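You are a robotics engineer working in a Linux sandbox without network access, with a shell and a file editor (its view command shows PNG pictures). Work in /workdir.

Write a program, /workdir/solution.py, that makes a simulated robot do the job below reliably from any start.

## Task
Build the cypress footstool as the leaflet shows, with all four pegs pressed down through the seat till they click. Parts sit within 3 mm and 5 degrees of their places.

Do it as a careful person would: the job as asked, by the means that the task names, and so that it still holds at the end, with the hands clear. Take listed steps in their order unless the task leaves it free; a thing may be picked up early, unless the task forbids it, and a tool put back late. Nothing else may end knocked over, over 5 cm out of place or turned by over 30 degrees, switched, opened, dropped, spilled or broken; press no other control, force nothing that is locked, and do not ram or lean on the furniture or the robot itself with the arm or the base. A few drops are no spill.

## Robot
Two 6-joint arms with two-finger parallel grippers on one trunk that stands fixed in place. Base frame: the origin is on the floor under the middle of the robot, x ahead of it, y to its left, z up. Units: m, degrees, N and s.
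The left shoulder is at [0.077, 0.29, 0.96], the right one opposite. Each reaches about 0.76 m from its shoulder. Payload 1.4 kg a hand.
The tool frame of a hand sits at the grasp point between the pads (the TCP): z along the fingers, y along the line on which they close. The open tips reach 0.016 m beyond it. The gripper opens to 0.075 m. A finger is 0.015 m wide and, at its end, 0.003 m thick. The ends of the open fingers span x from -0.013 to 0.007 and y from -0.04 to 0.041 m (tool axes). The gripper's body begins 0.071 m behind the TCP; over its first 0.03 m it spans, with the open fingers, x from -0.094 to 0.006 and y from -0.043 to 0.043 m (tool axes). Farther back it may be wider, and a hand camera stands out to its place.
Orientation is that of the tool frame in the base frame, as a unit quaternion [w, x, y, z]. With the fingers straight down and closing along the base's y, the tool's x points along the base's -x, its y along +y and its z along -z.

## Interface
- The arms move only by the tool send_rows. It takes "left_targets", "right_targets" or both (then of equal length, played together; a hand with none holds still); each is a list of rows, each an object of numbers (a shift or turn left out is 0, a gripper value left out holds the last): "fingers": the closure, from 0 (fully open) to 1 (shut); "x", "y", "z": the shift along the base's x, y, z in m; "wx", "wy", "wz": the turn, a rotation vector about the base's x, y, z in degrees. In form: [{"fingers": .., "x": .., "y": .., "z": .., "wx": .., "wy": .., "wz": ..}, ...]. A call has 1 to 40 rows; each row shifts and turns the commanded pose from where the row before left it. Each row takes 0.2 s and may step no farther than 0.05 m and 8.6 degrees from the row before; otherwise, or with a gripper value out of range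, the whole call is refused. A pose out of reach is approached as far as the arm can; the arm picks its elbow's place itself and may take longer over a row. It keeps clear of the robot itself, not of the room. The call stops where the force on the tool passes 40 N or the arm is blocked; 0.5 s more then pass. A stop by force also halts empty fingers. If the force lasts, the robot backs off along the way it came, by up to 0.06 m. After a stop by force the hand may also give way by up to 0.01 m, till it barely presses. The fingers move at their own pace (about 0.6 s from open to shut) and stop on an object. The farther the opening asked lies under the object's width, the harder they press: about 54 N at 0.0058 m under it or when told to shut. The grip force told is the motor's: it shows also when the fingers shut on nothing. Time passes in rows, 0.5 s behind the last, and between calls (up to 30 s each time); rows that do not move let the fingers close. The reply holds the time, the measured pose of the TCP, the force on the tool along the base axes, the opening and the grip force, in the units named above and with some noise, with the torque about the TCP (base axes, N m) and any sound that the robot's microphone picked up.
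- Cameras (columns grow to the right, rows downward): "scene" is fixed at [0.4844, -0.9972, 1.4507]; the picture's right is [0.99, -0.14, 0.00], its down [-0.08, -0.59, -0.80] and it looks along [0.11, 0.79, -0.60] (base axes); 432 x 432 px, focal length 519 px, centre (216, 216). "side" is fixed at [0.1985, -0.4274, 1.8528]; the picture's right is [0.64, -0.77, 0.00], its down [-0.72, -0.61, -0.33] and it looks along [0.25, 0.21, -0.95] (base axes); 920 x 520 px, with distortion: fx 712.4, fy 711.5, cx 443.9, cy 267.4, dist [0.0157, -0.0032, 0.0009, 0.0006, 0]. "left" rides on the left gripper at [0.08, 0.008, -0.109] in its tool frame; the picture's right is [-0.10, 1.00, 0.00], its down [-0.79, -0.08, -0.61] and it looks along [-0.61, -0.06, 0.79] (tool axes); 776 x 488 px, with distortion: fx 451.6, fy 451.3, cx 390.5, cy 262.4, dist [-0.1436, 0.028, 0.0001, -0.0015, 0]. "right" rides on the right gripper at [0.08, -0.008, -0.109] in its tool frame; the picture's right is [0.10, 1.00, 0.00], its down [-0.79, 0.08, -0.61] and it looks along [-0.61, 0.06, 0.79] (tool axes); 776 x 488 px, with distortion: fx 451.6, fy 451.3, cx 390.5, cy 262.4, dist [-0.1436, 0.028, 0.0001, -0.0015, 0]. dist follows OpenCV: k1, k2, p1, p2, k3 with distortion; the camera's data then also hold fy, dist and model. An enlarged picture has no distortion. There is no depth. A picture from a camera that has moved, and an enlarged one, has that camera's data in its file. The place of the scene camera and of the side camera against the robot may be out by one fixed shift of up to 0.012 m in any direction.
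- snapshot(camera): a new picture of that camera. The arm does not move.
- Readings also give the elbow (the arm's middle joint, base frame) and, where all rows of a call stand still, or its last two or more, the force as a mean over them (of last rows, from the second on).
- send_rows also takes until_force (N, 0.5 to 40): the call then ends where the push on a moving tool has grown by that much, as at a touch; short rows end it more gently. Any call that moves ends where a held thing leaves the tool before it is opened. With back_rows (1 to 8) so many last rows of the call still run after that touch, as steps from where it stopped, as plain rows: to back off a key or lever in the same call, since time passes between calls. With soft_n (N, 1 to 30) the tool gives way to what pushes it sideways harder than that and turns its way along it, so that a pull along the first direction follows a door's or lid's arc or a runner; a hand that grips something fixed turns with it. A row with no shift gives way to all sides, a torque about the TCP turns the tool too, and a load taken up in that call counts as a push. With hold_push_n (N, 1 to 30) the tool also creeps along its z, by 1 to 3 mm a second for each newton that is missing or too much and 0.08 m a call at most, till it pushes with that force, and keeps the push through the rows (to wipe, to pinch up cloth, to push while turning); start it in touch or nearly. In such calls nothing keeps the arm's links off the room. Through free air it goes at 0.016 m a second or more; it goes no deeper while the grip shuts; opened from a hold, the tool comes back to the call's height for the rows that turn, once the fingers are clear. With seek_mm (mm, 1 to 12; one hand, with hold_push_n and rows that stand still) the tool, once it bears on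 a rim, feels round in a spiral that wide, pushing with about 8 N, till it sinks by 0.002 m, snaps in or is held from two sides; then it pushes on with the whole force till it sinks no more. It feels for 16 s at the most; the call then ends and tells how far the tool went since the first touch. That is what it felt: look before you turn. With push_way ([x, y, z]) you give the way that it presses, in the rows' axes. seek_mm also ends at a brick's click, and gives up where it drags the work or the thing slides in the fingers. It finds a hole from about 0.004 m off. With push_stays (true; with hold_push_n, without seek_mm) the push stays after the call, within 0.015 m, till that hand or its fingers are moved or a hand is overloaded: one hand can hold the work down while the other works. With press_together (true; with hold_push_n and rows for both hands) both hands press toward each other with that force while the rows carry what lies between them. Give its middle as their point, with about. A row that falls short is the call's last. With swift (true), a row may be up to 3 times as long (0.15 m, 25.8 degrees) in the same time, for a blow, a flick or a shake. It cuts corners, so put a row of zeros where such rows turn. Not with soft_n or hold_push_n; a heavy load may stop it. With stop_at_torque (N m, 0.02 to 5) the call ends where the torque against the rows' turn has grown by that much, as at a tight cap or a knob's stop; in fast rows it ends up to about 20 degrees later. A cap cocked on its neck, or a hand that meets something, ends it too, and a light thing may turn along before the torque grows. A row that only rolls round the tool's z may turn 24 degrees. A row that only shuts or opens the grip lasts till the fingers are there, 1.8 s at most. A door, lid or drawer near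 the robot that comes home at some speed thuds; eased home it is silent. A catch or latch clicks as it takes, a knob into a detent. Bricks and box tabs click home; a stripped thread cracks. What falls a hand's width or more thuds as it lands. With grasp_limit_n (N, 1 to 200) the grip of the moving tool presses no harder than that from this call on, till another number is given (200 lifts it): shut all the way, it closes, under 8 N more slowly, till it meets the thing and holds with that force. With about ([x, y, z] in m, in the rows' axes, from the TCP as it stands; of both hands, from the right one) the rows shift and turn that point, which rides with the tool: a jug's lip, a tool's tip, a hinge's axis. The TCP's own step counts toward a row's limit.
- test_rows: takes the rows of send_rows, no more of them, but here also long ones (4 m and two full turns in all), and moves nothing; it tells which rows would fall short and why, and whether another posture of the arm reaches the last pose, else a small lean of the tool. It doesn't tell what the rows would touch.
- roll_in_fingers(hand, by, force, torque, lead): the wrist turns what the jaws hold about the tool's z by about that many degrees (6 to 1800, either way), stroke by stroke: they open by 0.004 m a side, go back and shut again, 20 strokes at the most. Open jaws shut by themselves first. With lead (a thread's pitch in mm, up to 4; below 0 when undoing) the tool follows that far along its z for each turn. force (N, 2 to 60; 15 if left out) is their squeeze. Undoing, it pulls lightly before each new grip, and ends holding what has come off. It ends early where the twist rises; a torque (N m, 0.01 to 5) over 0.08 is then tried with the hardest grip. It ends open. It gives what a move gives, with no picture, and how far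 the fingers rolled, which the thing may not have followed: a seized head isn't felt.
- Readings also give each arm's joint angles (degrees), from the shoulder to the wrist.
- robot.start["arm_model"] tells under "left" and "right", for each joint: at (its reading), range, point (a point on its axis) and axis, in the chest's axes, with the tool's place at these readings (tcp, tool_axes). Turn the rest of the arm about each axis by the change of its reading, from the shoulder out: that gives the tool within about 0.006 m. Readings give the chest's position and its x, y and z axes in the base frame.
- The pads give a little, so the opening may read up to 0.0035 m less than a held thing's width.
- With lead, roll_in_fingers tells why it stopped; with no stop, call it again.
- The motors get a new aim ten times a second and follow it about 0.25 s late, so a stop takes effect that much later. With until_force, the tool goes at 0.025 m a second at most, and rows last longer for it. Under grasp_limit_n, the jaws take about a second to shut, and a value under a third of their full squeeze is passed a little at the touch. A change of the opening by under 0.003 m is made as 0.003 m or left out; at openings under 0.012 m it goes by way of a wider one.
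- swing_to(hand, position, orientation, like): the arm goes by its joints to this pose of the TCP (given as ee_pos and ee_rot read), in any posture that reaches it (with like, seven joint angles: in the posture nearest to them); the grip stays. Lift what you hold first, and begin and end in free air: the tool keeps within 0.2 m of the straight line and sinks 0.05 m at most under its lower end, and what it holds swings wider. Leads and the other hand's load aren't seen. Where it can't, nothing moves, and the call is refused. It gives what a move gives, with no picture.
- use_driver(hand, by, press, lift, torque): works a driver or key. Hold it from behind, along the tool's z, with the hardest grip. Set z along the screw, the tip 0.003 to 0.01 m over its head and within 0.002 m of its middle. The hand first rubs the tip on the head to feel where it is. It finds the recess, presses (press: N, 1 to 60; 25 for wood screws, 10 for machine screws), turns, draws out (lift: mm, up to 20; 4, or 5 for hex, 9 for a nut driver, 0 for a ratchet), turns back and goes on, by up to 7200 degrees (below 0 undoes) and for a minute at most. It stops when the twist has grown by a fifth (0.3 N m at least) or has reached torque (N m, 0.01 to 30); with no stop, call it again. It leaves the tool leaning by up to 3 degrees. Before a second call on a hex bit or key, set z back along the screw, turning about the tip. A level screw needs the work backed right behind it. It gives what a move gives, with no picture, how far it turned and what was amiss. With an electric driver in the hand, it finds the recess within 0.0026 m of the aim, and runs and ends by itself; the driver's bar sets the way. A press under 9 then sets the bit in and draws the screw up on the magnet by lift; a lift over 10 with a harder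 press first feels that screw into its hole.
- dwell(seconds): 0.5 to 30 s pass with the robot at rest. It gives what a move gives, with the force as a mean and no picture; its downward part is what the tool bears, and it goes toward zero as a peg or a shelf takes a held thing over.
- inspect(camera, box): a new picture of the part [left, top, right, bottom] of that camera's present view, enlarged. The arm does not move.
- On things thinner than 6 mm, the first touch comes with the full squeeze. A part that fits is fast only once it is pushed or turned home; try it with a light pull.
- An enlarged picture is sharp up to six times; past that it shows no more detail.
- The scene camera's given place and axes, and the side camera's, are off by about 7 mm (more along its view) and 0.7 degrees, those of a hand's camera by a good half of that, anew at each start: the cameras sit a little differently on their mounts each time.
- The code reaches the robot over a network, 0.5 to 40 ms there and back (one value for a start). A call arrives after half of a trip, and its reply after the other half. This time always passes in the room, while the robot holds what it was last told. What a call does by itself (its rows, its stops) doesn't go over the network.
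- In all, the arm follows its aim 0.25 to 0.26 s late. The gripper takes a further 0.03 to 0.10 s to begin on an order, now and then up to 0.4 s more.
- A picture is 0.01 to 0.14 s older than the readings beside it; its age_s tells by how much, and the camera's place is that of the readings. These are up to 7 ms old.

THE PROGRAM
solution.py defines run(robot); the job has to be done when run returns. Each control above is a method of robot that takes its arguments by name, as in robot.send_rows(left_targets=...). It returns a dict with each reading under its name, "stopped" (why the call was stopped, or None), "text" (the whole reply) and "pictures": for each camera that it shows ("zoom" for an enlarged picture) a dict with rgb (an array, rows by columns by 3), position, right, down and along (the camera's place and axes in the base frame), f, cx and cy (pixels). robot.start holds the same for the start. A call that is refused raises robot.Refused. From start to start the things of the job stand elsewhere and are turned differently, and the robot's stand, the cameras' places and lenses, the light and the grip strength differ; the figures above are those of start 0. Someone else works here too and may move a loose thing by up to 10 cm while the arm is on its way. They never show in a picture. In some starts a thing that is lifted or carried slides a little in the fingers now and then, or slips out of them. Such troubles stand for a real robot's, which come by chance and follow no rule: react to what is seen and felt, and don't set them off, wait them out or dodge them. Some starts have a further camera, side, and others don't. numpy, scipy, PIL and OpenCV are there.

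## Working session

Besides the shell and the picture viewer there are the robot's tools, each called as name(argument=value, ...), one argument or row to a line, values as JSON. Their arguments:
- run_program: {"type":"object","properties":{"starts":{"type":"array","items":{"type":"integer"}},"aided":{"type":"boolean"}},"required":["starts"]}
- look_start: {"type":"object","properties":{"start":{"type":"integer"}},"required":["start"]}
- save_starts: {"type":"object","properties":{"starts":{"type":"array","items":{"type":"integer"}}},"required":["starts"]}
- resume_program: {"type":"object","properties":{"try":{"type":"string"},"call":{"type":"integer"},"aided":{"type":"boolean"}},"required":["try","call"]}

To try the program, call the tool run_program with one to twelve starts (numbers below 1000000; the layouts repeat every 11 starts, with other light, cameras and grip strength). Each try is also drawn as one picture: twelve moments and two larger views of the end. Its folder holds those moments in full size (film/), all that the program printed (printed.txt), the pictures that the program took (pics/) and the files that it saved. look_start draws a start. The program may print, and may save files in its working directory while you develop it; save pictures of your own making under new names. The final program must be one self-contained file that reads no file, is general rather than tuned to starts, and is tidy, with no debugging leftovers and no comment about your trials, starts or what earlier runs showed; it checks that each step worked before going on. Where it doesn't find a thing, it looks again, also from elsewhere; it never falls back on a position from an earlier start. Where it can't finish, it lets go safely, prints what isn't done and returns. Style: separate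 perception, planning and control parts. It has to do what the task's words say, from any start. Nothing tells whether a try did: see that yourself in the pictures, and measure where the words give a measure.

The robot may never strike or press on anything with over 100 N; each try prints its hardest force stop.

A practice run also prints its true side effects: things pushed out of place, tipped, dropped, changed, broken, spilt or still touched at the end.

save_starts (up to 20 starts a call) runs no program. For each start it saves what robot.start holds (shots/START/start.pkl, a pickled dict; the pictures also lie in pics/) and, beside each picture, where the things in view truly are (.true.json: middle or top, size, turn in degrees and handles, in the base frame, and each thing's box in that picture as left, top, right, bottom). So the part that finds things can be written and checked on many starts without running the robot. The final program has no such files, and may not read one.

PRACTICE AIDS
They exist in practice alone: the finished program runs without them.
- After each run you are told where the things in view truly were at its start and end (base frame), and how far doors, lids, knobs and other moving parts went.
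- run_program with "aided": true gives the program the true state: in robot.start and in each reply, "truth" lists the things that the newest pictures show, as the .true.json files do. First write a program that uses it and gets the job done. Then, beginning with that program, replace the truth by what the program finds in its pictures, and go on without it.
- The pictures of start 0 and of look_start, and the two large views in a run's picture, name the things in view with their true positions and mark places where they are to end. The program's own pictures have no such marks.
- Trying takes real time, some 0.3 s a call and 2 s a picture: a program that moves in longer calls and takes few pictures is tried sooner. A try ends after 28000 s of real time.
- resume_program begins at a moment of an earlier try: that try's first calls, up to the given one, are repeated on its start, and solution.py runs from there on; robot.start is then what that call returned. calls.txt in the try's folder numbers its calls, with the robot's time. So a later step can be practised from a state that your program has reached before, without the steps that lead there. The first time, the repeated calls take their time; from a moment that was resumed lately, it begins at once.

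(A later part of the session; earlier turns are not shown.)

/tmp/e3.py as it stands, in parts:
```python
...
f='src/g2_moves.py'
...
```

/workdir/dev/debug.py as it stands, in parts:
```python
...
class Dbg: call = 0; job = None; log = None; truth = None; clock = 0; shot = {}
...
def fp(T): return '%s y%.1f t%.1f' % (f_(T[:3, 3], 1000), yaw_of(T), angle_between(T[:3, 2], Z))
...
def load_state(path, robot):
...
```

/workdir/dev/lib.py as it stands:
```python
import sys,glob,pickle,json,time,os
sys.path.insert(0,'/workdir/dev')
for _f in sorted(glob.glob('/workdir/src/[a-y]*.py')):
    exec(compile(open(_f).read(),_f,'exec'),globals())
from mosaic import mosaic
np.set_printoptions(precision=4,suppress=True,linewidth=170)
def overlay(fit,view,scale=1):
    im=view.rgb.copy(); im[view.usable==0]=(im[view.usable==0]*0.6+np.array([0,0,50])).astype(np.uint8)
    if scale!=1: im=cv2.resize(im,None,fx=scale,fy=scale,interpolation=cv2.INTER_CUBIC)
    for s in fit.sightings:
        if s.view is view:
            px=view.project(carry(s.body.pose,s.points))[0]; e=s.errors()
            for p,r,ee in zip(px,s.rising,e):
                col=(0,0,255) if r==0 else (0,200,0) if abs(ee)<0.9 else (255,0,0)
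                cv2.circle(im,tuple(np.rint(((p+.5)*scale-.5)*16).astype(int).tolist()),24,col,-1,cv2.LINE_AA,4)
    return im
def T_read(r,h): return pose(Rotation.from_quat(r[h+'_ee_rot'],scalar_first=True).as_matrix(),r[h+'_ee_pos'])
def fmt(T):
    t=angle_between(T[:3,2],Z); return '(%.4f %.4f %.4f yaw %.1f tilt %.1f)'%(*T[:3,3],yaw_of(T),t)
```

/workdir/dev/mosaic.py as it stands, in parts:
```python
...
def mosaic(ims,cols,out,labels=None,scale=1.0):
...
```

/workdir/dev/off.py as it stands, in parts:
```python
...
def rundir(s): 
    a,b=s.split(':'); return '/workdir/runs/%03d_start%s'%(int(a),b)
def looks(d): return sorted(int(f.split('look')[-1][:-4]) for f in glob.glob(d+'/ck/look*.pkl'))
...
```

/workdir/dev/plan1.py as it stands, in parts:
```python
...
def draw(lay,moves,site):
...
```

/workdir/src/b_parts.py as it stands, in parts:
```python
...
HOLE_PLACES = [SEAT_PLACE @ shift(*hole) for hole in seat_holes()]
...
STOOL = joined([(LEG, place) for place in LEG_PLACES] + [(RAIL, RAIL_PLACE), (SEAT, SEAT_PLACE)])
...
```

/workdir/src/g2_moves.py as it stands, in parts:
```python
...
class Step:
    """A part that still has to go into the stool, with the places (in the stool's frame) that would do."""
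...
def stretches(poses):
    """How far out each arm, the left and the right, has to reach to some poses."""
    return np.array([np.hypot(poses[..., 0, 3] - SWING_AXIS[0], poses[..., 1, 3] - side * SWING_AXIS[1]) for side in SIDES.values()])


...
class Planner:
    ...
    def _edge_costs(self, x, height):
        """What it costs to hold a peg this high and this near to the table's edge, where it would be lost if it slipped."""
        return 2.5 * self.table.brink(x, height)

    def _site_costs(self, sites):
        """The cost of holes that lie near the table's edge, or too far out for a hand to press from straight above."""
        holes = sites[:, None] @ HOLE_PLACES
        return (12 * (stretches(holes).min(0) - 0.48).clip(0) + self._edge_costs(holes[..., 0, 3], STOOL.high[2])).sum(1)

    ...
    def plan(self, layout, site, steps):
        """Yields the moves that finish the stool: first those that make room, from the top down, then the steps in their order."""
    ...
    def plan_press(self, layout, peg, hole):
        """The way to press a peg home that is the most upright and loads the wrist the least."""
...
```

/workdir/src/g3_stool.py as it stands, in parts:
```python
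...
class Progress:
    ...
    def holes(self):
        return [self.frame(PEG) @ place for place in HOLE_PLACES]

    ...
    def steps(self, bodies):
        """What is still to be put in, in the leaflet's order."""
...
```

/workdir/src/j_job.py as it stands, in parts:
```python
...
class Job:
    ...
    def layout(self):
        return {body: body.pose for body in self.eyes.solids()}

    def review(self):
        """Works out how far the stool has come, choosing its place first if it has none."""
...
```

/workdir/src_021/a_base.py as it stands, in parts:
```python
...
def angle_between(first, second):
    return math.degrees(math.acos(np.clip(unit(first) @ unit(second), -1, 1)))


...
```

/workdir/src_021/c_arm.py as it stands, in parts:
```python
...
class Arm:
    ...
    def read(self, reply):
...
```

```bash
cd /workdir && cat dev/log.sh; awk '/== step at call 1[5-9][0-9]/{f=1} /== step at call 2[1-9][0-9]/{f=0} f' runs/027_start71/log.txt | cut -c1-200 | head -90
```

```text
#!/bin/bash
# dev/log.sh RUNDIR [from-pattern]
grep -v "^  File\|^    [a-z~^]\|^          " /workdir/runs/$1/log.txt | sed "s/the commanded pose.*//; s/\['stopped in row.*//; s/np.float64//g; s/'until_force'/uf/; s/stops so far.*//" | cut -c1-${W:-230}
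== step at call 168 242s 20:04:50
= site [399.0 -148.5 740.0] y90.3 t0.0 built 4 leg[0.4 0.4 0.0] y-0.0 t0.0 leg[-0.1 0.3 0.1] y-0.1 t0.0 rail[0.0 -0.0 0.4] y0.0 t0.1 seat[0.1 0.1 -0.0] y-0.0 t0.1   
park left    
   169 247s l n14 cmd[-170.4 393.9 70.4] 44.9d got[-167.2 396.8 68.6] F[1 0 0] w74.8 g0    
 look 171 il 0.5s B 1.00/53 P 0.89/28 P 1.00/13 P 1.00/14 P 1.00/13 S 0.90/428 tool l[0.6 2.9 0.0] 1.8 s[2 3 3]
take right peg [552.9 -207.1 746.0] y69.1 t90.0  
   172 252s r n18 cmd[316.8 68.1 -215.9] 38.3d got[318.2 67.2 -214.3] F[-3 -0 -0] w32.5 g0    
 look 173 r 0.2s P 1.00/39 d[0.2 0.3 0.0] 0.2 tool r[1.6 -0.2 0.6] 0.4 s[3 5 5]
   174 254s r n9 cmd[-7.8 -26.7 -50.3] 30.4d got[-10.1 -27.4 -52.8] F[3 -0 1] w32.5 g0    
 look 175 r 0.2s  tool r[-0.2 0.7 -0.6] 0.3 s[4 4 5]
   176 256s r n1 cmd[3.6 -0.3 -1.3] 0.6d got[4.9 0.7 0.5] F[-1 -0 -0] w32.5 g0    
   177 258s r n3 cmd[3.6 32.6 -30.4] 0.2d got[4.2 32.0 -30.8] F[1 -0 0] w32.5 g0 {'until_force': 20.0}   
 look 178 r 0.3s  tool r[-0.5 -0.6 -0.1] 0.2 s[3 3 3]
   179 259s r n1 cmd[-0.1 1.3 -2.7] 0.6d got[0.3 0.5 -2.5] F[-0 0 1] w32.5 g0    
   180 260s r n1 cmd[-0.3 0.5 -0.1] 0.1d got[-0.5 1.6 -0.1] F[1 -0 -1] w32.5 g0    
   181 262s r n8 cmd[-0.1 -0.0 -8.0] 0.0d got[-0.9 0.0 -1.7] F[0 -2 2] w32.5 g0 {'until_force': 8} STOP in row 8 (right hand): touch  ['stopped in row 8 (right hand)']
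   182 264s r n1 cmd[0.0 0.0 0.0] 0.0d got[-0.1 0.3 0.2] F[0 -0 0] w10.7 g19 {'grasp_limit_n': 6}   
   183 265s r n1 cmd[0.0 0.0 0.0] 0.0d got[-0.1 0.1 0.0] F[1 -1 1] w10.4 g46 {'grasp_limit_n': 200}   
   184 266s r n2 cmd[0.3 0.0 24.9] 0.0d got[0.4 0.4 21.9] F[0 -0 -0] w10.4 g46    
fit_in right   
   185 275s r n40 cmd[-27.7 -43.6 124.1] 184.9d got[-27.5 -45.1 123.4] F[-0 -0 -0] w10.4 g46    
   186 278s r n12 cmd[-86.2 25.1 45.1] 1.5d got[-86.0 24.9 47.8] F[1 -0 -1] w10.4 g47    
 look 189 rlc 1.2s P* 0.60/39 d[-0.6 1.3 -1.0] 0.6 S 0.59/778! d[0.3 -0.0 0.0] 0.1 tool r[-0.5 1.3 0.4] 0.4 s[3 4 4]
 look 189 rcl 0.8s P* 0.57/41 d[-0.5 1.3 -1.0] 0.6 S 0.58/778! d[0.4 -0.1 0.0] 0.1 tool r[-0.5 1.2 0.4] 0.4 s[3 4 4]
!! TROUBLE at 189 the stool is not where it was expected < transfer fit_in look
== step at call 189 278s 20:05:50
withdraw left 
withdraw right 
survey 
park left   
   190 283s l n8 cmd[-12.1 6.8 2.4] 45.4d got[-15.2 5.0 1.3] F[-0 1 -1] w74.8 g0    
 look 194 iclr 1.9s B 0.90/240 P 0.94/46 P 0.93/47 P 0.99/52 S 0.92/604 tool l[0.8 -0.4 1.2] 0.5 s[3 2 3] r[-0.5 1.5 0.1] 0.4 s[3 4 4]
put_down right  
   195 294s r n40 cmd[137.2 -25.7 -166.0] 160.5d got[135.7 -25.7 -166.7] F[-2 2 0] w10.4 g46    
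   196 297s r n9 cmd[-21.4 44.6 -2.1] 23.3d got[-19.8 44.4 -1.8] F[2 0 -0] w10.4 g46    
 look 198 rc 0.7s P* 0.86/14 d[0.3 1.5 -3.2] 1.7 tool r[0.1 0.2 -2.2] 0.3 s[4 5 5]
   199 299s r n2 cmd[-1.8 0.1 -19.7] 1.8d got[-2.2 0.0 -18.9] F[1 -1 -0] w10.4 g46 {'until_force': 20.0}   
   200 302s r n15 cmd[-0.1 0.0 -14.9] 0.0d got[-0.4 1.9 -6.1] F[1 0 -0] w10.4 g47 {'until_force': 8} STOP in row 15 (right hand): touch  ['stopped in row 15 (right hand)']
let_go right  
   201 303s r n1 cmd[0.0 0.0 0.0] 0.0d got[-0.5 -0.5 0.1] F[0 -0 2] w32.3 g0    
   202 305s r n4 cmd[-5.1 -34.9 32.3] 0.1d got[-4.2 -35.2 29.9] F[0 1 0] w32.5 g0    
 look 203 r 0.2s  tool r[0.0 0.1 0.8] 0.3 s[3 4 4]
= site [398.6 -148.2 740.0] y90.1 t0.0 built 4 leg[0.1 -0.2 0.0] y0.1 t0.0 leg[-0.5 0.2 0.1] y0.0 t0.0 rail[-0.3 -0.4 0.4] y0.2 t0.1 seat[-0.2 -0.3 -0.0] y0.1 t0.0   
park left    
   204 308s l n8 cmd[10.7 -7.4 0.0] 44.8d got[12.3 -7.5 0.4] F[0 -1 1] w74.8 g0    
take right peg [381.3 73.0 746.0] y-159.6 t90.0  
   205 314s r n28 cmd[-188.1 321.6 57.2] 66.3d got[-188.4 321.0 59.6] F[1 1 0] w32.5 g0    
 look 206 r 0.3s P 1.00/39 d[0.0 0.5 -0.0] 1.2 s 0.64/126 tool r[0.0 -0.1 -3.2] 0.7 s[4 4 5]
   207 317s r n7 cmd[-29.4 -10.4 -50.0] 30.2d got[-29.2 -11.2 -51.9] F[0 1 -1] w32.5 g0    
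 look 208 r 0.2s  tool r[0.7 -4.3 -2.7] 0.8 s[4 5 5]
   209 318s r n1 cmd[-1.2 4.7 -1.6] 0.7d got[-0.5 4.7 -0.2] F[-0 -1 -0] w32.5 g0    
   210 320s r n4 cmd[31.5 11.4 -30.1] 0.3d got[31.2 10.6 -29.6] F[-1 -0 0] w32.5 g0 {'until_force': 20.0}   
 look 211 r 0.2s  tool r[-1.7 0.2 -0.4] 0.5 s[3 3 4]
   212 321s r n1 cmd[2.1 -0.5 -3.9] 0.2d got[2.1 -0.2 -4.1] F[-1 -0 1] w32.5 g0    
   213 323s r n8 cmd[-0.0 -0.0 -7.9] 0.0d got[0.3 0.8 -1.7] F[-2 -2 1] w32.3 g0 {'until_force': 8} STOP in row 6 (right hand): touch  ['stopped in row 6 (right hand)']
   214 325s r n1 cmd[0.0 0.0 0.0] 0.0d got[0.5 0.3 0.0] F[0 1 2] w10.9 g17 {'grasp_limit_n': 6}   
   215 326s r n1 cmd[0.0 0.0 0.0] 0.0d got[0.0 0.0 0.0] F[0 -0 0] w10.4 g46 {'grasp_limit_n': 200}   
   216 327s r n2 cmd[0.1 0.1 24.8] 0.0d got[-0.1 0.4 22.7] F[0 0 -1] w10.4 g45    
fit_in right   
   217 336s r n40 cmd[179.8 -168.9 101.4] 75.6d got[179.2 -170.3 102.8] F[-4 -0 0] w10.4 g45    
   218 342s r n27 cmd[-99.9 -141.5 65.7] 55.7d got[-100.0 -139.9 65.1] F[1 -0 0] w10.4 g45    
 look 221 rlc 0.9s P* 0.93/45 d[1.0 3.4 -0.9] 1.0 S 0.97/745 d[0.5 -0.7 0.1] 0.0 tool l[0.7 -0.5 -1.2] 0.4 s[2 3 3] r[0.9 3.4 0.4] 0.3 s[3 4 4]
   222 345s r n2 cmd[-1.2 -4.2 -16.7] 1.0d got[-2.0 -4.9 -15.9] F[0 -0 0] w10.4 g45 {'until_force': 20.0}   
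   223 346s r n1 cmd[0.5 0.6 -0.5] 0.4d got[0.8 0.0 -1.7] F[-1 1 -0] w10.4 g45    
   224 346s r n1 cmd[0.0 0.6 0.5] 0.2d got[-0.3 0.5 0.2] F[1 -0 0] w10.4 g46    
 look 227 rlc 0.8s P* 0.98/49 d[0.1 0.3 0.1] 0.7 p 0.66/34 S 0.98/697 tool
   228 348s r n1 cmd[0.5 0.3 -0.4] 0.9d got[1.1 0.6 0.2] F[-0 0 0] w10.4 g46    
   229 349s r n1 cmd[-0.3 -0.1 -0.4] 0.3d got[-0.4 -0.1 -0.5] F[-2 -0 0] w10.4 g46    
   230 351s r n6 cmd[-0.1 0.0 -10.0] 0.0d got[0.2 -0.1 -9.2] F[-0 -1 0] w10.4 g45 {'until_force': 8}   
   231 352s r n5 cmd[-0.1 0.0 -4.8] 0.0d got[0.1 0.2 -4.5] F[0 0 1] w10.4 g45 {'until_force': 8}   
let_go right  
   232 353s r n1 cmd[0.0 0.0 0.0] 0.0d got[0.1 -0.5 -1.2] F[-1 -0 -1] w32.5 g0    
   233 355s r n4 cmd[1.1 -34.5 33.3] 0.1d got[1.2 -32.8 33.5] F[-2 1 -1] w32.5 g0    
 look 236 ril 0.6s P 0.95/49 d[0.2 -1.2 -2.0] 1.2 S 0.98/671 tool r[0.5 1.0 1.1] 0.5 s[2 3 3]
```

```bash
cd /workdir/dev && SAY=1 W=520 C=3 python off.py 27:71 189 && cat ../src/f_world.py
```

```text
 look 189 rcl 2.5s P* 0.57/41 d[-0.5 1.3 -1.0] 0.6 S 0.58/778! d[0.4 -0.1 0.0] 0.1 tool r[-0.5 1.2 0.4] 0.4 s[3 4 4]
# ======================================================================================
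# Perception, third part: keeping track of where everything is.
# ======================================================================================

KIT = {SEAT: 1, LEG: 2, BLOCK: 1, RAIL: 1, PEG: 4}
FALLEN = {LEG: [pose(turn(Y, 90)), pose(turn(X, 90))], RAIL: [pose(turn(X, 90))]}
PERCHED = {SEAT: [shift(z=LEG_HIGH - GROOVE_DEEP / 2)],  # how a board may have landed on the legs
           RAIL: [RAIL_PLACE, shift(z=LEG_HIGH - LEG_NOTCH_DEEP), shift(z=LEG_HIGH), levelled(RAIL, *FALLEN[RAIL], LEG_HIGH)]}
FRESH, RELEASED, SURVEYED, SETTLED = 0.008, 0.003, 0.0015, 0.0004  # how far off a body's place may be
MOVED = 0.02  # a body that fits only this far from its place has been moved, perhaps between two pictures
SEEN = 0.55  # the support from which a body counts as seen


@dataclass
class Support:
    """For each view of a body, the share of its edge samples that lie on the picture's edges, and their number."""

    shares: np.ndarray
    counts: np.ndarray

    @property
    def share(self):
        return self.shares @ self.counts / self.counts.sum()

    @property
    def is_firm(self):
        """Whether the views bear the body out together, and none of them clearly speaks against it."""
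        return min(self.share, (self.shares + 0.25 + 10 / self.counts).min()) >= SEEN


class Camera:
    """A camera that rides on an arm, or stands fixed if arm is None."""

    def __init__(self, name, picture, arm=None):
        self.name, self.arm = name, arm
        self.size = np.array(picture["rgb"].shape[1::-1])
        self.f, self.centre = picture["f"], np.array([picture["cx"], picture["cy"]])
        self.bulge = picture["dist"][:2] if picture.get("dist") is not None else (0, 0)
        if arm is None:
            self.frame, self.mount, self.doubt = Frame(camera_pose(picture)), np.eye(4), spread(0.008, 0.6)
        else:
            self.frame, self.mount = arm.tool, inverse(arm.reading) @ camera_pose(picture)

    @property
    def pose(self):
        return self.frame.pose @ self.mount

    def calibrate(self, pictures):
        """Finds where a hand's camera truly sits, from its view of the open fingers."""
        mount, fingers = Frame(self.mount), Body(Fingers(self.arm.opening), np.eye(4))
        views = [View(picture, mount) for picture in pictures]
        fit = Fit(views, [Tie(mount, self.mount, spread(0.003, 0.3))])
        for view in views:
            fit.align(view, [fingers])
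        if fit.support()[0] > SEEN:
            self.mount = mount.pose

    def box_around(self, points):
        """The part of the picture that holds these points; None if most of them lie outside it."""
        local = carry(inverse(self.pose), points)
        flat = local[:, :2] / np.maximum(local[:, 2:], 1e-3)
        square = np.minimum((flat ** 2).sum(1, keepdims=True), 2)
        pixels = flat * (1 + self.bulge[0] * square + self.bulge[1] * square ** 2) * self.f + self.centre
        if ((pixels > 0) & (pixels < self.size)).all(1).mean() < 0.5:
            return None
        low, high = pixels.min(0).clip(0), np.minimum(pixels.max(0), self.size)
        half = self.size / 2 * np.clip(((high - low + 12) / self.size).max(), 1 / 6, 1)
        middle = ((low + high) / 2).clip(half, self.size - half)
        return np.rint(np.r_[middle - half, middle + half]).astype(int).tolist()

    def blank(self, box):
        """An empty picture with about the geometry that this part of the view will have, once enlarged."""
        scale = self.size[0] / (box[2] - box[0])
        cx, cy = (self.centre - box[:2]) * scale
        return {"rgb": np.zeros((*self.size[::-1], 3), np.uint8), "f": self.f * scale, "cx": cx, "cy": cy}


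class Eyes:
    """Takes pictures, and fits the bodies, the tools and the cameras to them."""

    def __init__(self, robot, arms):
        self.robot, self.arms = robot, arms
        pictures = robot.start["pictures"]
        self.fixed = [Camera(name, pictures[name]) for name in ("side", "scene") if name in pictures]
        self.on_hand = {arm: Camera(arm.hand, pictures[arm.hand], arm) for arm in arms}
        self.kit, self.bodies, self.doubts = dict(KIT), [], {}
        self.weeded = []  # bodies that were no longer seen at their poses
        self.table = self.leaflet = None

    def all(self, shape):
        return [body for body in self.bodies if body.shape is shape]

    def solids(self):
        return self.bodies + [self.leaflet] * (self.leaflet is not None)

    def add(self, body, metres):
        self.bodies.append(body)
        self.doubts[body] = metres

    def retire(self, body):
        """Stops looking for a body, which has become a part of another."""
        self.bodies.remove(body)
        self.kit[body.shape] -= 1

    def unsure(self, body, metres):
        self.doubts[body] = max(self.doubts[body], metres)

    def picture(self, camera):
        return self.robot.snapshot(camera=camera.name)["pictures"][camera.name]

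    def view(self, camera, picture=None):
        view = View(picture or self.picture(camera), camera.frame, camera.mount)
        view.camera = camera
        for arm in self.arms:
            *links, tool = arm.links()
            lumps = finger_lumps(arm.opening) + palm_lumps(arm.opening)
            view.palms.append(carry(tool, (-0.045, 0, -0.06)))
            margin = 0.0015
            if arm is not camera.arm:
                margin += 2 * math.sqrt(np.trace(arm.tool_doubt()[:3, :3]) / 3)
                lumps += MOTOR_LUMPS + CAMERA_LUMPS
                for link, corners in ARM_LUMPS.items():
                    view.cover(carry(links[link], corners.reshape(-1, 3)), 0.014)
            for corners in lumps:
                view.cover(carry(tool, corners.reshape(-1, 3)), min(margin, 0.012))
        return view

    def close_views(self, arm, bodies, points, count):
        """Enlarged views of some points, from the cameras off this arm that show the most of these bodies."""
        options = []
        for camera in [*self.on_hand.values(), *self.fixed]:
            if camera.arm is not arm and (box := camera.box_around(points)):
                trial = self.view(camera, camera.blank(box))
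                fewest = min(len(s.points) if (s := sight(trial, body, self.solids())) else 0 for body in bodies)
                sharpness = min(trial.f / norm(camera.pose[:3, 3] - points.mean(0)), 3000)
                options += [(math.sqrt(fewest) * sharpness, camera, box)] * (fewest > 0)
        return [self.view(camera, self.robot.inspect(camera=camera.name, box=box)["pictures"]["zoom"])
                for _, camera, box in sorted(options, key=lambda option: -option[0])[:count]]

    def _body_tie(self, body):
        metres = self.doubts[body]
        for arm in self.arms:
            if arm.load is body:
                return Tie(body, arm.in_hand, spread((metres, 0.0003, metres), (0.7, 1000 * metres, 0.7), arm.tool.pose), arm.tool)
        degrees = metres * 50 / body.shape.radius
        if body.floor is None:
            return Tie(body, body.pose, spread(metres, min(degrees, 3.0)))
        tilt = 0.3 if body.shape is PEG else 0.05
        return Tie(body, levelled(body.shape, body.pose, body.floor), spread((metres, metres, 0.0001), (tilt, tilt, degrees)))

    def track(self, views, focus=()):
        """Fits all that these views show; gives, for each such body, how well they bear it out."""
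        loads = [arm.load for arm in self.arms if arm.load is not None]
        arms = [arm for arm in self.arms if arm.load is not None or any(view.camera.arm is arm for view in views)]
        cameras = [camera for camera in self.fixed if any(view.camera is camera for view in views)]
        bodies = [body for body in self.bodies if body in loads or any(sight(view, body) for view in views)]
        before = {body: body.pose for body in bodies}
        ties = [Tie(arm.tool, arm.tool.pose, arm.tool_doubt()) for arm in arms] + [self._body_tie(body) for body in bodies]
        ties += [Tie(camera.frame, camera.frame.pose, camera.doubt + (not loads) * spread(0.0003, 0.02)) for camera in cameras]
        fit = Fit(views, ties, self.solids())
        tallies = {}
        for view in views:
            for body, (share, expected) in self._align(fit, view, bodies, loads, focus).items():
                if expected > 0:
                    tallies.setdefault(body, []).append((share, expected))
        for arm in arms:
            if arm.load is not None:
                arm.in_hand = inverse(arm.tool.pose) @ arm.load.pose
            arm.learn(arm.tool.pose, fit.doubt(arm.tool))
        for camera in cameras:
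            camera.doubt = fit.doubt(camera.frame)
        for body in set(bodies) - set(loads):
            if fit.chosen(None, [body]):
                self.doubts[body] = np.clip(0.5 * self.doubts[body], SETTLED, SURVEYED)
            else:
                body.pose = before[body]
        return {body: Support(*np.transpose(tally)) for body, tally in tallies.items()}

    def find_again(self, views, focus):
        """Tracks, and starts afresh with a wider range if some of the focus fit badly; gives the ones that still do."""
        frames = [*self.bodies, *(camera.frame for camera in self.fixed), *(arm.tool for arm in self.arms)]
        before = [(thing, dict(vars(thing))) for thing in [*frames, *self.fixed, *self.arms]]
        places = {body: body.middle for body in focus if all(body is not arm.load for arm in self.arms)}
        unseen = []
        for order in (views, views[:1] + views[:0:-1]):
            supports = self.track(order, focus)
            unseen = [body for body in focus if (not supports[body].is_firm if body in supports else body in unseen)
                      or norm(body.middle - places.get(body, body.middle)) > MOVED]
            if not unseen:
                break
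            for thing, state in before:
                vars(thing).update(state)
            for body in unseen:
                self.unsure(body, FRESH)
        return unseen

    @staticmethod
    def _align(fit, view, bodies, loads, focus):
        """Lays the bodies on one view, and keeps in the fit those that it bears out."""
        resting = [body for body in bodies if body not in loads]
        own_load = view.camera.arm is not None and view.camera.arm.load is not None
        supports = {}
        for group in (loads, resting) if own_load else (resting, loads):
            if not group:
                continue
            fit.align(view, group)
            for body in group:
                if body in focus and len(group) > 1 and fit.support([view], [body])[0] < 0.7:
                    fit.align(view, [body])
                share, expected = fit.support([view], [body])
                ends_share, ends_expected = fit.support([view], [body], ends_only=True)
                supports[body] = min(share, ends_share + 0.15 + 1 / max(ends_expected, 1)), expected
            poor = [body for body in group if supports[body][0] < 0.45 and fit.chosen([view], [body])]
            if poor:
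                fit.drop([view], poor)
                fit.step()
                fit.step()
        return supports

    def misplaced(self, views, trusted=()):
        """The bodies that are not where the views should show them."""
        loose = [body for body in self.bodies if body not in trusted]
        supports = self.track(views, loose) if self.bodies else {}
        return [body for body in loose if body in supports and supports[body].share < 0.45 and supports[body].counts.sum() > 8]

    def missing(self):
        return [shape for shape, count in self.kit.items() for _ in range(count - len(self.all(shape)))]

    def take_stock(self, views, trusted=()):
        """Checks the known bodies against some views, and searches these for the others."""
        self._weed(views, trusted)
        boards = [shape for shape in self.kit if shape is not PEG]
        for shapes, guess in ((boards, self._standing), ([PEG], self._standing), (boards + [PEG], self._standing),
                              (FALLEN, self._fallen), ([SEAT], self._perched), ([RAIL], self._perched)):
            count = len(self.bodies)
            for k, view in enumerate(views):
                wanted = [shape for shape in shapes if shape in self.missing()]
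                untried = self.table is None and PEG not in shapes
                if wanted and self.bodies and untried:
                    self.track([view])
                for shape in wanted:
                    self._adopt(guess(shape, view), view, views[:k + 1] if untried else views)
            if len(self.bodies) > count:
                self._recall(self.bodies[-1])
                self._weed(views, trusted)
        if self.table is None and self.bodies:
            self.track(views)
            self.table = find_table(views, self.bodies)
            self.leaflet = find_leaflet(views, self.table)

    def _weed(self, views, trusted):
        poses = {body: body.pose for body in self.bodies}
        for body in self.misplaced(views, trusted):
            body.pose = poses[body]
            self.bodies.remove(body)
            self.weeded.append(body)

    def _recall(self, found):
        """Takes back the boards that seemed gone only because a seat had landed over them."""
        for body in self.weeded[::-1] if found.shape is SEAT and found.floor is None else []:
            if body.shape in set(self.missing()) - {PEG} and norm((body.middle - found.middle)[:2]) < SEAT.radius:
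                self.weeded.remove(body)
                self.bodies.append(body)

    def _resting(self, shape, view, rests, floor):
        return [Body(shape, guess, floor) for rest in rests for guess in top_face_guesses(view, shape, rest, self.kit[shape] + 2)]

    def _fallen(self, shape, view):
        return self._resting(shape, view, [levelled(shape, rest, 0.0) for rest in FALLEN[shape]], TABLE)

    def _perched(self, shape, view):
        legs = [body for body in self.bodies + self.weeded if body.shape is LEG and body.pose[2, 2] > 0.99]
        return [body for body in self._resting(shape, view, PERCHED[shape], None)
                if any(norm((body.middle - leg.middle)[:2]) < shape.radius for leg in legs)]

    def _standing(self, shape, view):
        """Bodies of one shape that a view may show: boards the right way up on the table, or pegs on it or on the seat."""
        if shape is not PEG:
            return self._resting(shape, view, [np.eye(4)], TABLE)
        guesses = [Body(PEG, guess) for guess in peg_guesses(view, TABLE)]
        for top in self.all(SEAT) + self.all(STOOL):
            floor = top.corners[:, 2].max()
            guesses += [Body(PEG, guess, floor) for guess in peg_guesses(view, floor)
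                        if (np.abs(carry(inverse(top.pose), guess[:3, 3])[:2]) < top.shape.high[:2]).all()]
        return guesses + [Body(PEG, standing_peg(stool.pose @ hole, PEG_LOOSE), None) for stool in self.all(STOOL) for hole in HOLE_PLACES]

    def _adopt(self, guesses, view, witnesses):
        """Takes on those guesses that the witnesses bear out, as far as bodies are missing."""
        found = []
        for body in guesses:
            if not self._is_taken(body, view):
                slack = (0.004, 0.5) if len(witnesses) == 1 or body.floor is None else (0.001, 0.2)
                sideways = 0.001 if body.floor is None and body.shape is PEG else 0.005
                doubt = spread((sideways, sideways, slack[0]), (slack[1], slack[1], 0.3 / body.shape.radius))
                fit = Fit(witnesses, [Tie(body, body.pose, doubt)], self.solids())
                share, expected = fit.refine([view], [body], (4, 3)).refine(witnesses, [body], (4, 2.5)).support()
                found.append(((share - 0.5) * math.sqrt(expected), body))
        for score, body in sorted(found, key=lambda entry: -entry[0]):
            if score > (0.4 if body.shape is PEG else 0.8) and body.shape in self.missing() and not self._is_taken(body, view):
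                self.add(body, SURVEYED if body.floor is None else FRESH)

    def _is_taken(self, body, view):
        """Whether a body would stand partly inside one that is known, or is a known peg seen in another way."""
        eye = view.pose[:3, 3]
        if body.shape is PEG and any(norm(np.cross(unit(body.middle - eye), peg.middle - eye)) < 0.007 for peg in self.all(PEG)):
            return True
        inner = body.shape.middle + (body.shape.corners - body.shape.middle) * np.linspace(0, 0.7, 5)[:, None, None]
        points = carry(body.pose, inner.reshape(-1, 3))
        for other in self.all(PEG) if body.floor is None else self.solids():
            local = carry(inverse(other.pose), points)[:, None]
            boxes = other.shape.boxes if body.shape is PEG else np.array([(other.shape.low, other.shape.high)])
            if ((local > boxes[:, 0]) & (local < boxes[:, 1])).all(2).any():
                return True
        return False
```

View /workdir/view/m1.png

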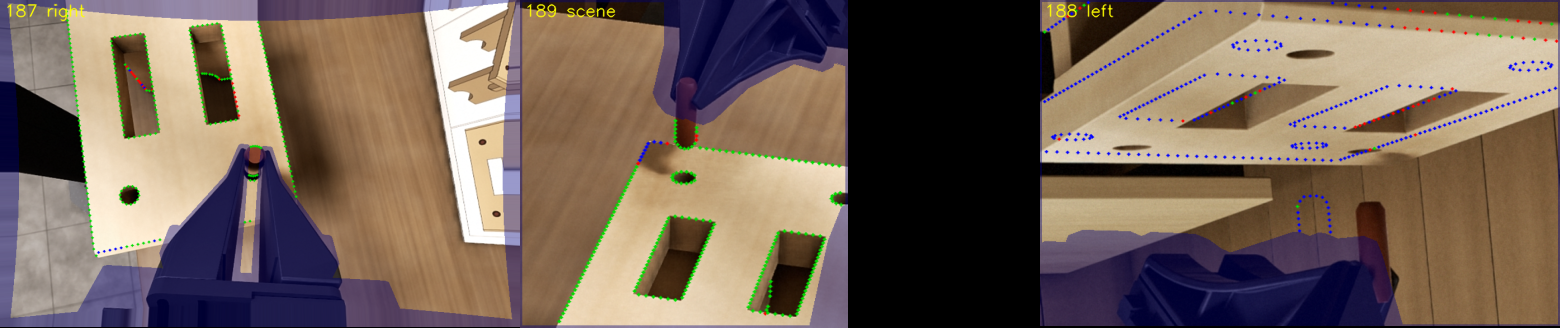

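```bash
cd /workdir && awk '/== step at call 615/{f=1} /== step at call 6[5-9][0-9]/{f=0} f' runs/027_start81/log.txt | cut -c1-190 | head -70
```

```text
== step at call 615 829s 20:24:06
= site [501.1 -99.2 740.0] y120.5 t0.0 built 4 {0: 23.4} {1, 2, 3} 
park left    
   616 832s l n5 cmd[-2.6 0.9 -64.1] 18.4d got[-2.6 2.2 -64.2] F[1 -1 -0] w74.9 g0    
press   stool [501.1 -99.2 740.0] y-59.5 t0.0 
   617 837s r n22 cmd[12.4 43.2 -5.8] 131.3d got[12.6 43.8 -4.5] F[-3 -1 -0] w0.0 g35    
 look 618 r 0.2s S 0.85/114 d[0.5 -0.0 0.0] 0.1 tool r[2.2 2.0 -2.4] 0.9 s[3 5 5]
   619 839s r n4 cmd[-1.3 0.9 -16.6] 1.1d got[-1.1 0.6 -17.2] F[2 1 1] w0.0 g34 {'until_force': 20.0}   
 look 620 r 0.2s S 0.86/106 tool r[-0.0 0.1 -0.6] 0.1 s[2 2 3]
   621 840s r n1 cmd[0.1 0.4 -1.1] 0.6d got[-0.2 -0.3 -1.1] F[1 1 -1] w0.0 g34    
   622 841s r n1 cmd[0.2 0.5 -0.0] 0.2d got[0.0 0.2 -1.0] F[1 0 1] w0.0 g35    
   623 841s r n1 cmd[0.3 0.4 0.5] 0.2d got[0.0 0.5 0.2] F[-0 0 -1] w0.0 g34    
   624 843s r n4 cmd[-2.2 -0.5 -2.9] 0.7d got[-2.4 -1.2 -0.9] F[-0 0 0] w0.0 g35    
   625 844s r n4 cmd[-1.7 -0.4 -3.0] 0.6d got[-0.4 -0.1 -2.6] F[1 1 2] w0.0 g35    
   626 846s r n5 cmd[-1.5 -0.4 -4.5] 0.5d got[-0.3 1.0 -3.1] F[-0 0 4] w0.0 g35    
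   627 847s r n5 cmd[-1.4 -0.3 -4.8] 0.4d got[-1.5 -0.5 -4.3] F[-1 -1 2] w0.0 g34    
   628 849s r n6 cmd[6.8 1.7 4.4] 2.2d got[3.8 1.1 2.2] F[3 1 0] w0.0 g35    
   629 850s r n5 cmd[1.5 0.1 24.1] 0.2d got[2.9 0.2 24.1] F[-2 -1 -1] w0.0 g35    
 look 632 rlc 0.7s P 0.91/32 d[-0.4 -0.1 -7.1] 0.4 S 0.89/535 d[0.0 0.3 0.0] 0.0 tool l[1.1 0.1 -1.8] 0.3 s[2 2 2] r[0.2 2.7 -0.4] 0.5 s[2 4 4]
!! TROUBLE at 632 a peg did not click < press
== step at call 632 850s 20:24:41
withdraw left 
withdraw right 
   633 854s r n10 cmd[-8.6 -2.5 40.0] 0.0d got[-8.8 -2.1 40.5] F[-2 -1 -1] w0.0 g34    
survey 
park left   
   634 856s l n6 cmd[20.6 77.7 1.7] 32.2d got[20.9 76.9 1.9] F[-0 1 -1] w74.9 g0    
park right   
   635 861s r n24 cmd[-345.3 -152.0 15.3] 10.9d got[-346.0 -151.7 12.0] F[0 1 1] w74.9 g0    
 look 639 iclr 1.1s P 0.66/13 d[0.7 -0.6 -1.1] 1.0 S 0.93/529 d[-0.1 -0.3 0.0] 0.1 B 0.95/263 d[0.4 0.2 -0.1] 0.1 tool l[0.4 -0.8 1.3] 0.3 s[3 2 3] r[-0.4 0.9 -0.2] 0.3 s[3 2 3]
= site [501.6 -99.1 740.0] y120.5 t0.0 built 4 {0: 32.3} {1, 2, 3} 
park left    
   640 865s l n6 cmd[-21.7 -77.7 -3.0] 31.5d got[-22.3 -79.3 -3.5] F[0 0 1] w74.9 g0    
press   stool [501.6 -99.1 740.0] y-59.5 t0.0 
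   641 869s r n17 cmd[356.2 152.5 -60.5] 11.0d got[356.5 151.9 -58.0] F[-2 -0 -0] w0.0 g39    
 look 642 r 0.3s S 0.80/136 d[0.9 -0.8 -0.0] 0.1 tool r[3.0 1.8 -2.4] 0.7 s[3 5 5]
   643 871s r n4 cmd[-2.8 0.1 -16.5] 0.6d got[-4.1 0.7 -18.1] F[-2 -0 -0] w0.0 g39 {'until_force': 20.0}   
   644 871s r n1 cmd[1.1 -0.2 0.7] 0.3d got[1.8 -0.2 1.8] F[-4 -0 -1] w0.0 g38    
 look 645 r 0.4s S 0.75/136 tool r[0.6 0.7 -0.0] 0.2 s[2 3 3]
   646 873s r n1 cmd[-0.7 -0.8 -2.5] 0.4d got[-0.1 0.0 -1.8] F[1 -0 1] w0.0 g38    
   647 873s r n1 cmd[-0.3 -0.4 -0.5] 0.2d got[-0.6 -1.0 -1.0] F[3 1 3] w0.0 g38    
   648 875s r n4 cmd[-2.1 -0.6 -2.8] 0.7d got[-0.1 -0.3 -0.7] F[-1 0 -0] w0.0 g39    
   649 876s r n4 cmd[-0.8 -0.2 -1.8] 0.3d got[0.1 -0.5 -1.0] F[-2 1 2] w0.0 g39    
   650 877s r n4 cmd[0.0 0.0 -1.0] 0.0d got[0.2 -0.5 -0.5] F[-0 0 5] w0.0 g38    
   651 879s r n4 cmd[-2.0 -0.6 -3.1] 0.7d got[-0.2 -0.2 -1.1] F[0 0 6] w0.0 g38    
   652 880s r n4 cmd[-1.0 -0.3 -2.4] 0.3d got[-0.5 0.8 -0.4] F[-3 -0 6] w0.0 g38    
   653 881s r n4 cmd[0.6 0.2 0.4] 0.2d got[0.0 0.5 -0.1] F[-2 -0 8] w0.0 g39    
   654 883s r n4 cmd[-1.9 -0.5 -2.5] 0.6d got[0.2 -0.1 -0.8] F[1 -0 10] w0.0 g38    
   655 884s r n4 cmd[-1.7 -0.5 -2.9] 0.6d got[-0.4 0.5 -0.9] F[0 -1 12] w0.0 g38    
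   656 886s r n5 cmd[-2.2 -0.6 -3.6] 0.7d got[-0.7 -0.3 -3.7] F[-2 -1 10] w0.0 g38    
   657 887s r n4 cmd[2.6 0.8 -0.5] 0.8d got[0.4 -0.1 -1.6] F[1 0 11] w0.0 g39   heard: snap ['heard']
   658 888s r n4 cmd[-0.9 -0.2 -2.8] 0.3d got[0.1 0.1 -0.8] F[0 0 14] w0.0 g39    
   659 890s r n7 cmd[9.8 2.9 11.5] 3.2d got[1.0 -0.2 2.6] F[-3 -1 2] w0.0 g38    
   660 892s r n4 cmd[0.5 1.0 24.0] 0.3d got[0.5 0.8 19.7] F[2 1 1] w0.0 g39    
```

```bash
cd /workdir && cp -r src src_027 && dev/ed <<'E'
sub('g2',"(0, 6, 12, 18, 24, 30, -8)):","(0, 6, 12, 18, 24, 30, 36, 42, -8)):")
sub('g2',"""        return (12 * (stretches(holes).min(0) - 0.48).clip(0) + self._edge_costs(holes[..., 0, 3], STOOL.high[2])).sum(1)
""","""        far = np.interp(stretches(holes).min(0), (0.48, 0.535, 0.635), (0.0, 0.66, 6.0))
        return (far + self._edge_costs(holes[..., 0, 3], STOOL.high[2])).sum(1)
""")
sub('g2',"""                moves = list(self.plan(layout, site, steps + [Step(peg, HOLE_PLACES) for peg in pegs]))
            except NoPlan:""","""                moves = list(self.plan(layout, site, steps + [Step(peg, HOLE_PLACES) for peg in pegs]))
                for hole in site @ np.array(HOLE_PLACES):
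                    self.plan_press({}, None, hole)
            except NoPlan:""")
E
cd dev && cat > t4.py <<'E'
from off import *
from plan1 import describe
d=rundir('27:70')
ms=sorted(int(f.split('move')[-1][:-4]) for f in glob.glob(d+'/ck/move*.pkl')); print(ms)
job,_=load_state(f'{d}/ck/look{looks(d)[-1]}.pkl',None)
job,_=load_state(f'{d}/ck/move{ms[1]}.pkl',None); Dbg.job=job
print(fmt(job.progress.site))
E
python t4.py; grep -n "^= site\|TROUBLE\|^take\|^drag" ../runs/027_start70/log.txt | cut -c1-150
```

```text
[0, 27, 49, 78, 100, 114, 170, 208, 230, 253, 266, 294, 328, 365, 399, 431, 455, 489, 508, 542, 549]
(0.5200 -0.0750 0.7400 yaw 120.0 tilt 0.0)
12:= site [520.0 -75.0 740.0] y120.0 t0.0 built 0   
15:take right peg [473.1 -41.7 746.0] y-172.2 t90.0  
39:= site [520.0 -75.0 740.0] y120.0 t0.0 built 0   
43:take right peg [651.8 -187.4 746.0] y-5.4 t90.0  
66:!! TROUBLE at 49 the peg is not where it was expected < transfer put_down look
77:= site [520.0 -75.0 740.0] y120.0 t0.0 built 0   
80:take right leg [606.0 -24.2 740.0] y118.5 t0.0  
103:= site [521.6 -71.1 740.0] y121.0 t0.0 built 1 leg[-0.0 0.0 -0.0] y-0.0 t0.0   
107:take right rail [482.5 -137.7 740.0] y19.4 t0.0  
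129:= site [521.9 -71.4 740.0] y121.2 t0.0 built 1 leg[0.0 0.0 0.0] y-0.0 t0.0   
133:take right leg [458.1 -392.7 740.0] y87.1 t0.0  
145:!! TROUBLE at 114 the leg slipped out of the fingers < transfer fit_in bring approach travel follow send
157:= site [521.6 -71.6 740.0] y121.0 t0.0 built 1 leg[0.0 0.0 -0.0] y0.0 t0.0   
160:take right leg [537.3 -359.1 740.0] y113.0 t0.0  
201:= site [521.8 -71.6 740.0] y120.9 t0.0 built 2 leg[0.1 0.1 0.0] y0.1 t0.0 leg[-0.0 -0.1 -0.1] y-0.6 t0.0   
205:take left rail [405.9 -239.4 740.0] y100.1 t0.0  
235:= site [521.7 -71.4 740.0] y120.9 t0.0 built 3 leg[0.1 0.1 0.1] y0.1 t0.0 rail[-0.1 -0.5 0.9] y0.0 t0.3 leg[-0.1 -0.1 -0.1] y-0.6 t0.0   
239:take left peg [475.7 227.8 746.0] y-164.6 t90.0  
261:= site [521.8 -71.3 740.0] y120.9 t0.0 built 3 leg[0.2 0.1 0.0] y0.0 t0.0 rail[-0.1 -0.6 1.0] y0.0 t0.6 leg[-0.2 -0.1 0.0] y-0.5 t0.0   
265:take right peg [521.6 116.3 746.0] y108.3 t89.9  
289:= site [521.8 -71.4 740.0] y120.9 t0.0 built 3 leg[0.1 0.1 -0.0] y-0.1 t0.0 rail[-0.2 -0.4 1.1] y0.2 t0.6 leg[-0.1 -0.1 -0.0] y-0.4 t0.0   
293:drag  
305:= site [521.8 -71.3 740.0] y120.9 t0.0 built 3 leg[0.0 0.1 0.0] y-0.0 t0.0 rail[-0.1 -0.5 1.1] y0.1 t0.6 leg[-0.0 -0.1 0.0] y-0.5 t0.0   
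309:take left seat [582.9 240.5 740.0] y68.0 t0.0  
332:!! TROUBLE at 294 the seat is not where it was expected < transfer fit_in line_up look
349:= site [521.9 -70.8 740.0] y120.8 t0.0 built 3 leg[0.3 0.1 0.0] y0.1 t0.0 rail[-0.5 0.2 1.2] y0.2 t0.9 leg[-0.4 -0.1 -0.0] y-0.5 t0.0   
352:take left seat [583.0 179.3 740.0] y47.8 t0.0  
374:= site [521.9 -70.9 740.0] y121.0 t0.0 built 3 leg[0.1 0.1 0.1] y0.1 t0.0 rail[-0.3 0.2 1.2] y-0.0 t0.8 leg[-0.2 -0.1 -0.0] y-0.7 t0.0   
378:take left seat [605.2 182.2 740.0] y-60.0 t0.0  
409:= site [521.5 -71.0 740.0] y121.0 t0.0 built 3 seat[-0.2 -1.6 0.0] y-0.0 t0.0 leg[-0.0 0.1 0.0] y-0.1 t0.0 rail[-0.6 -1.0 1.0] y-0.0 t1.0 leg[-0.1
412:take left seat [523.0 -70.3 868.0] y-59.1 t0.0  
441:= site [521.5 -71.2 740.0] y121.0 t0.0 built 4 leg[0.1 -0.0 0.0] y0.0 t0.0 leg[0.4 -0.2 -0.0] y0.2 t0.0 rail[0.1 -1.3 1.0] y-0.1 t1.1 seat[0.0 -0.
445:take right peg [453.6 -234.9 746.0] y-152.1 t90.0  
472:= site [521.6 -71.0 740.0] y121.1 t0.0 built 4 leg[-0.1 -0.0 -0.0] y-0.1 t0.0 leg[0.2 0.2 -0.0] y0.1 t0.0 rail[-0.1 -1.1 0.9] y-0.2 t1.1 seat[-0.1
500:= site [521.1 -71.1 740.0] y121.3 t0.0 built 4  {1} 
504:take left peg [454.5 302.1 746.0] y32.6 t90.0  
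534:= site [521.7 -70.9 740.0] y121.1 t0.1 built 4 {2: 24.2} {1} 
557:= site [521.1 -70.5 740.0] y121.1 t0.0 built 4  {1, 2} 
561:take right peg [608.9 -327.7 746.0] y-28.2 t90.0  
590:= site [521.7 -71.0 740.0] y121.0 t0.0 built 4 {0: 24.4} {1, 2} 
591:!! TROUBLE at 542 no hand can press a peg home < press plan_press
602:= site [522.0 -71.1 740.0] y121.0 t0.0 built 4 {0: 24.8} {1, 2} 
603:!! TROUBLE at 549 no hand can press a peg home < press plan_press
611:= site [522.0 -71.1 740.0] y121.1 t0.0 built 4 {0: 25.0} {1, 2} 
612:!! TROUBLE at 553 no hand can press a peg home < press plan_press
```

```bash
cd /workdir/dev && cat > sites.py <<'E'
from off import *
from plan1 import describe
for a in sys.argv[1:]:
    d=rundir(a); L=open(d+'/log.txt').read().split('\n= site',1)[1]
    c=int(L.split('\n look ',1)[1].split()[0])
    job,_=load_state(f'{d}/ck/look{c}.pkl',None); Dbg.job=job; old=job.progress.site; job.progress=None; t=time.time()
    st=lambda s: stretches(s@np.array(HOLE_PLACES)).min(0).max()
    try: job.review()
    except NoPlan as e: print(a,e); continue
    pr=job.progress; t=time.time()-t
    moves=list(job.planner.plan(job.layout(),pr.site,pr.steps(job.eyes.bodies)))
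    leans=[round(angle_between(job.planner.plan_press({},None,h).rotation[:,2],-Z)) for h in pr.holes()]
    print(a,int(a.split(':')[1])%11,fp(old),'%.3f'%st(old),'->',fp(pr.site),'%.3f'%st(pr.site),leans,len(moves),'%.1f'%sum(m.cost for m in moves),'%.0fs'%t,flush=True)
E
ls ../runs | grep -E "^0(16|19|21|27)" | tr '\n' ' '; (python sites.py 27:70 21:59 19:48 > /tmp/s1.txt 2>&1 &) ; python sites.py 27:81 21:57 19:46 21:63 27:68; sleep 30; cat /tmp/s1.txt
```

```text
016_start33 016_start34 016_start35 016_start36 016_start37 016_start38 016_start39 016_start40 016_start41 016_start42 016_start43 019_start44 019_start45 019_start46 019_start47 019_start48 019_start49 019_start50 019_start51 019_start52 019_start53 019_start54 019_start55 021_start56 021_start57 021_start58 021_start59 021_start60 021_start61 021_start62 021_start63 021_start64 021_start65 021_start66 021_start67 027_start68 027_start69 027_start70 027_start71 027_start72 027_start73 027_start74 027_start75 027_start76 027_start77 027_start78 027_start81 27:81 4 [500.0 -100.0 740.0] y120.0 t0.0 0.543 -> [460.0 -100.0 740.0] y90.0 t0.0 0.529 [12, 6, 24, 12] 17 23.0 75s
21:57 2 [500.0 -50.0 740.0] y90.0 t0.0 0.554 -> [500.0 -25.0 740.0] y90.0 t0.0 0.542 [24, 12, 30, 12] 9 12.7 37s
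19:46 2 [480.0 0.0 740.0] y75.0 t0.0 0.538 -> [480.0 0.0 740.0] y75.0 t0.0 0.538 [18, 12, 30, 12] 10 13.0 40s
21:63 8 [520.0 25.0 740.0] y90.0 t0.0 0.560 -> [420.0 -25.0 740.0] y90.0 t0.0 0.472 [12, 12, 12, 6] 9 12.5 32s
27:68 2 [460.0 0.0 740.0] y75.0 t0.0 0.520 -> [460.0 0.0 740.0] y75.0 t0.0 0.520 [18, 12, 24, 6] 10 12.7 31s
27:70 4 [520.0 -75.0 740.0] y120.0 t0.0 0.570 -> [520.0 -75.0 740.0] y120.0 t0.0 0.570 [36, 18, 30, 12] 14 21.6 85s
21:59 4 [480.0 -175.0 740.0] y120.0 t0.0 0.508 -> [480.0 -175.0 740.0] y120.0 t0.0 0.508 [24, 12, 18, 6] 13 18.4 133s
```

```bash
cd /workdir/dev && cat /tmp/s1.txt | tail -1; cat > t4.py <<'E'
from off import *
from plan1 import describe, draw
a=sys.argv[1]
d=rundir(a); L=open(d+'/log.txt').read().split('\n= site',1)[1]
c=int(L.split('\n look ',1)[1].split()[0])
job,_=load_state(f'{d}/ck/look{c}.pkl',None); Dbg.job=job; job.progress=None
st=lambda s: stretches(s@np.array(HOLE_PLACES)).min(0).max()
_plan=Planner.plan; ims=[]
def plan(self,layout,site,steps):
    t=time.time()
    try: moves=list(_plan(self,layout,site,steps))
    except NoPlan as e:
        print(fp(site),'%.3f'%st(site),e,'%.0fs'%(time.time()-t),flush=True); raise
    print(fp(site),'%.3f'%st(site),len(moves),'%.1f + %.1f'%(sum(m.cost for m in moves),self._site_costs(site[None])[0]),'%.0fs'%(time.time()-t),flush=True)
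    ims.append(draw(layout,moves,site))
    return iter(moves)
Planner.plan=plan
job.review()
mosaic(ims,3,'/workdir/view/m1.png',range(len(ims)),1.0)
E
python t4.py 27:70
```

```text
21:59 4 [480.0 -175.0 740.0] y120.0 t0.0 0.508 -> [480.0 -175.0 740.0] y120.0 t0.0 0.508 [24, 12, 18, 6] 13 18.4 133s
[460.0 -200.0 740.0] y105.0 t0.0 0.467 no hand can bring the seat to its place 6s
[500.0 -200.0 740.0] y90.0 t0.0 0.520 no hand can bring the seat to its place 2s
[480.0 -150.0 740.0] y120.0 t0.0 0.512 no hand can bring the seat to its place 2s
[460.0 -200.0 740.0] y75.0 t0.0 0.497 no hand can bring the seat to its place 2s
[460.0 -100.0 740.0] y90.0 t0.0 0.529 no hand can bring the seat to its place 2s
[480.0 -275.0 740.0] y90.0 t0.0 0.479 no hand can bring the seat to its place 3s
[440.0 -150.0 740.0] y90.0 t0.0 0.487 no hand can bring the seat to its place 2s
[500.0 -250.0 740.0] y120.0 t0.0 0.522 no hand can bring the seat to its place 3s
[520.0 -250.0 740.0] y75.0 t0.0 0.540 no hand can bring the seat to its place 4s
[480.0 -75.0 740.0] y120.0 t0.0 0.532 no hand can bring the seat to its place 2s
[480.0 -250.0 740.0] y60.0 t0.0 0.512 no hand can bring the seat to its place 3s
[480.0 -150.0 740.0] y90.0 t0.0 0.522 no hand can bring the seat to its place 3s
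[500.0 -250.0 740.0] y150.0 t0.0 0.539 no hand can bring the seat to its place 2s
[520.0 -200.0 740.0] y120.0 t0.0 0.545 no hand can bring the seat to its place 3s
[460.0 150.0 740.0] y90.0 t0.0 0.504 no hand can bring the seat to its place 3s
[440.0 -250.0 740.0] y90.0 t0.0 0.447 no hand can bring the seat to its place 3s
[480.0 -150.0 740.0] y60.0 t0.0 0.541 no hand can bring the seat to its place 2s
[500.0 -125.0 740.0] y150.0 t0.0 0.564 no hand can bring the peg to its place 4s
[500.0 -250.0 740.0] y30.0 t0.0 0.539 no hand can bring the seat to its place 2s
[500.0 -75.0 740.0] y90.0 t0.0 0.566 no hand can bring the seat to its place 2s
[500.0 -200.0 740.0] y150.0 t0.0 0.545 no hand can bring the seat to its place 3s
[540.0 -250.0 740.0] y105.0 t0.0 0.547 no hand can bring the seat to its place 2s
[520.0 -150.0 740.0] y90.0 t0.0 0.558 no hand can bring the seat to its place 2s
[500.0 -200.0 740.0] y60.0 t0.0 0.544 no hand can bring the seat to its place 3s
[480.0 -75.0 740.0] y60.0 t0.0 0.573 no hand can bring the seat to its place 2s
[540.0 -200.0 740.0] y90.0 t0.0 0.558 no hand can bring the seat to its place 3s
[540.0 -250.0 740.0] y135.0 t0.0 0.573 no hand can bring the seat to its place 3s
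[520.0 -150.0 740.0] y120.0 t0.0 0.551 no hand can bring the seat to its place 2s
[520.0 -75.0 740.0] y120.0 t0.0 0.570 14 21.6 + 4.1 4s
[540.0 -200.0 740.0] y60.0 t0.0 0.582 no hand can bring the seat to its place 3s
```

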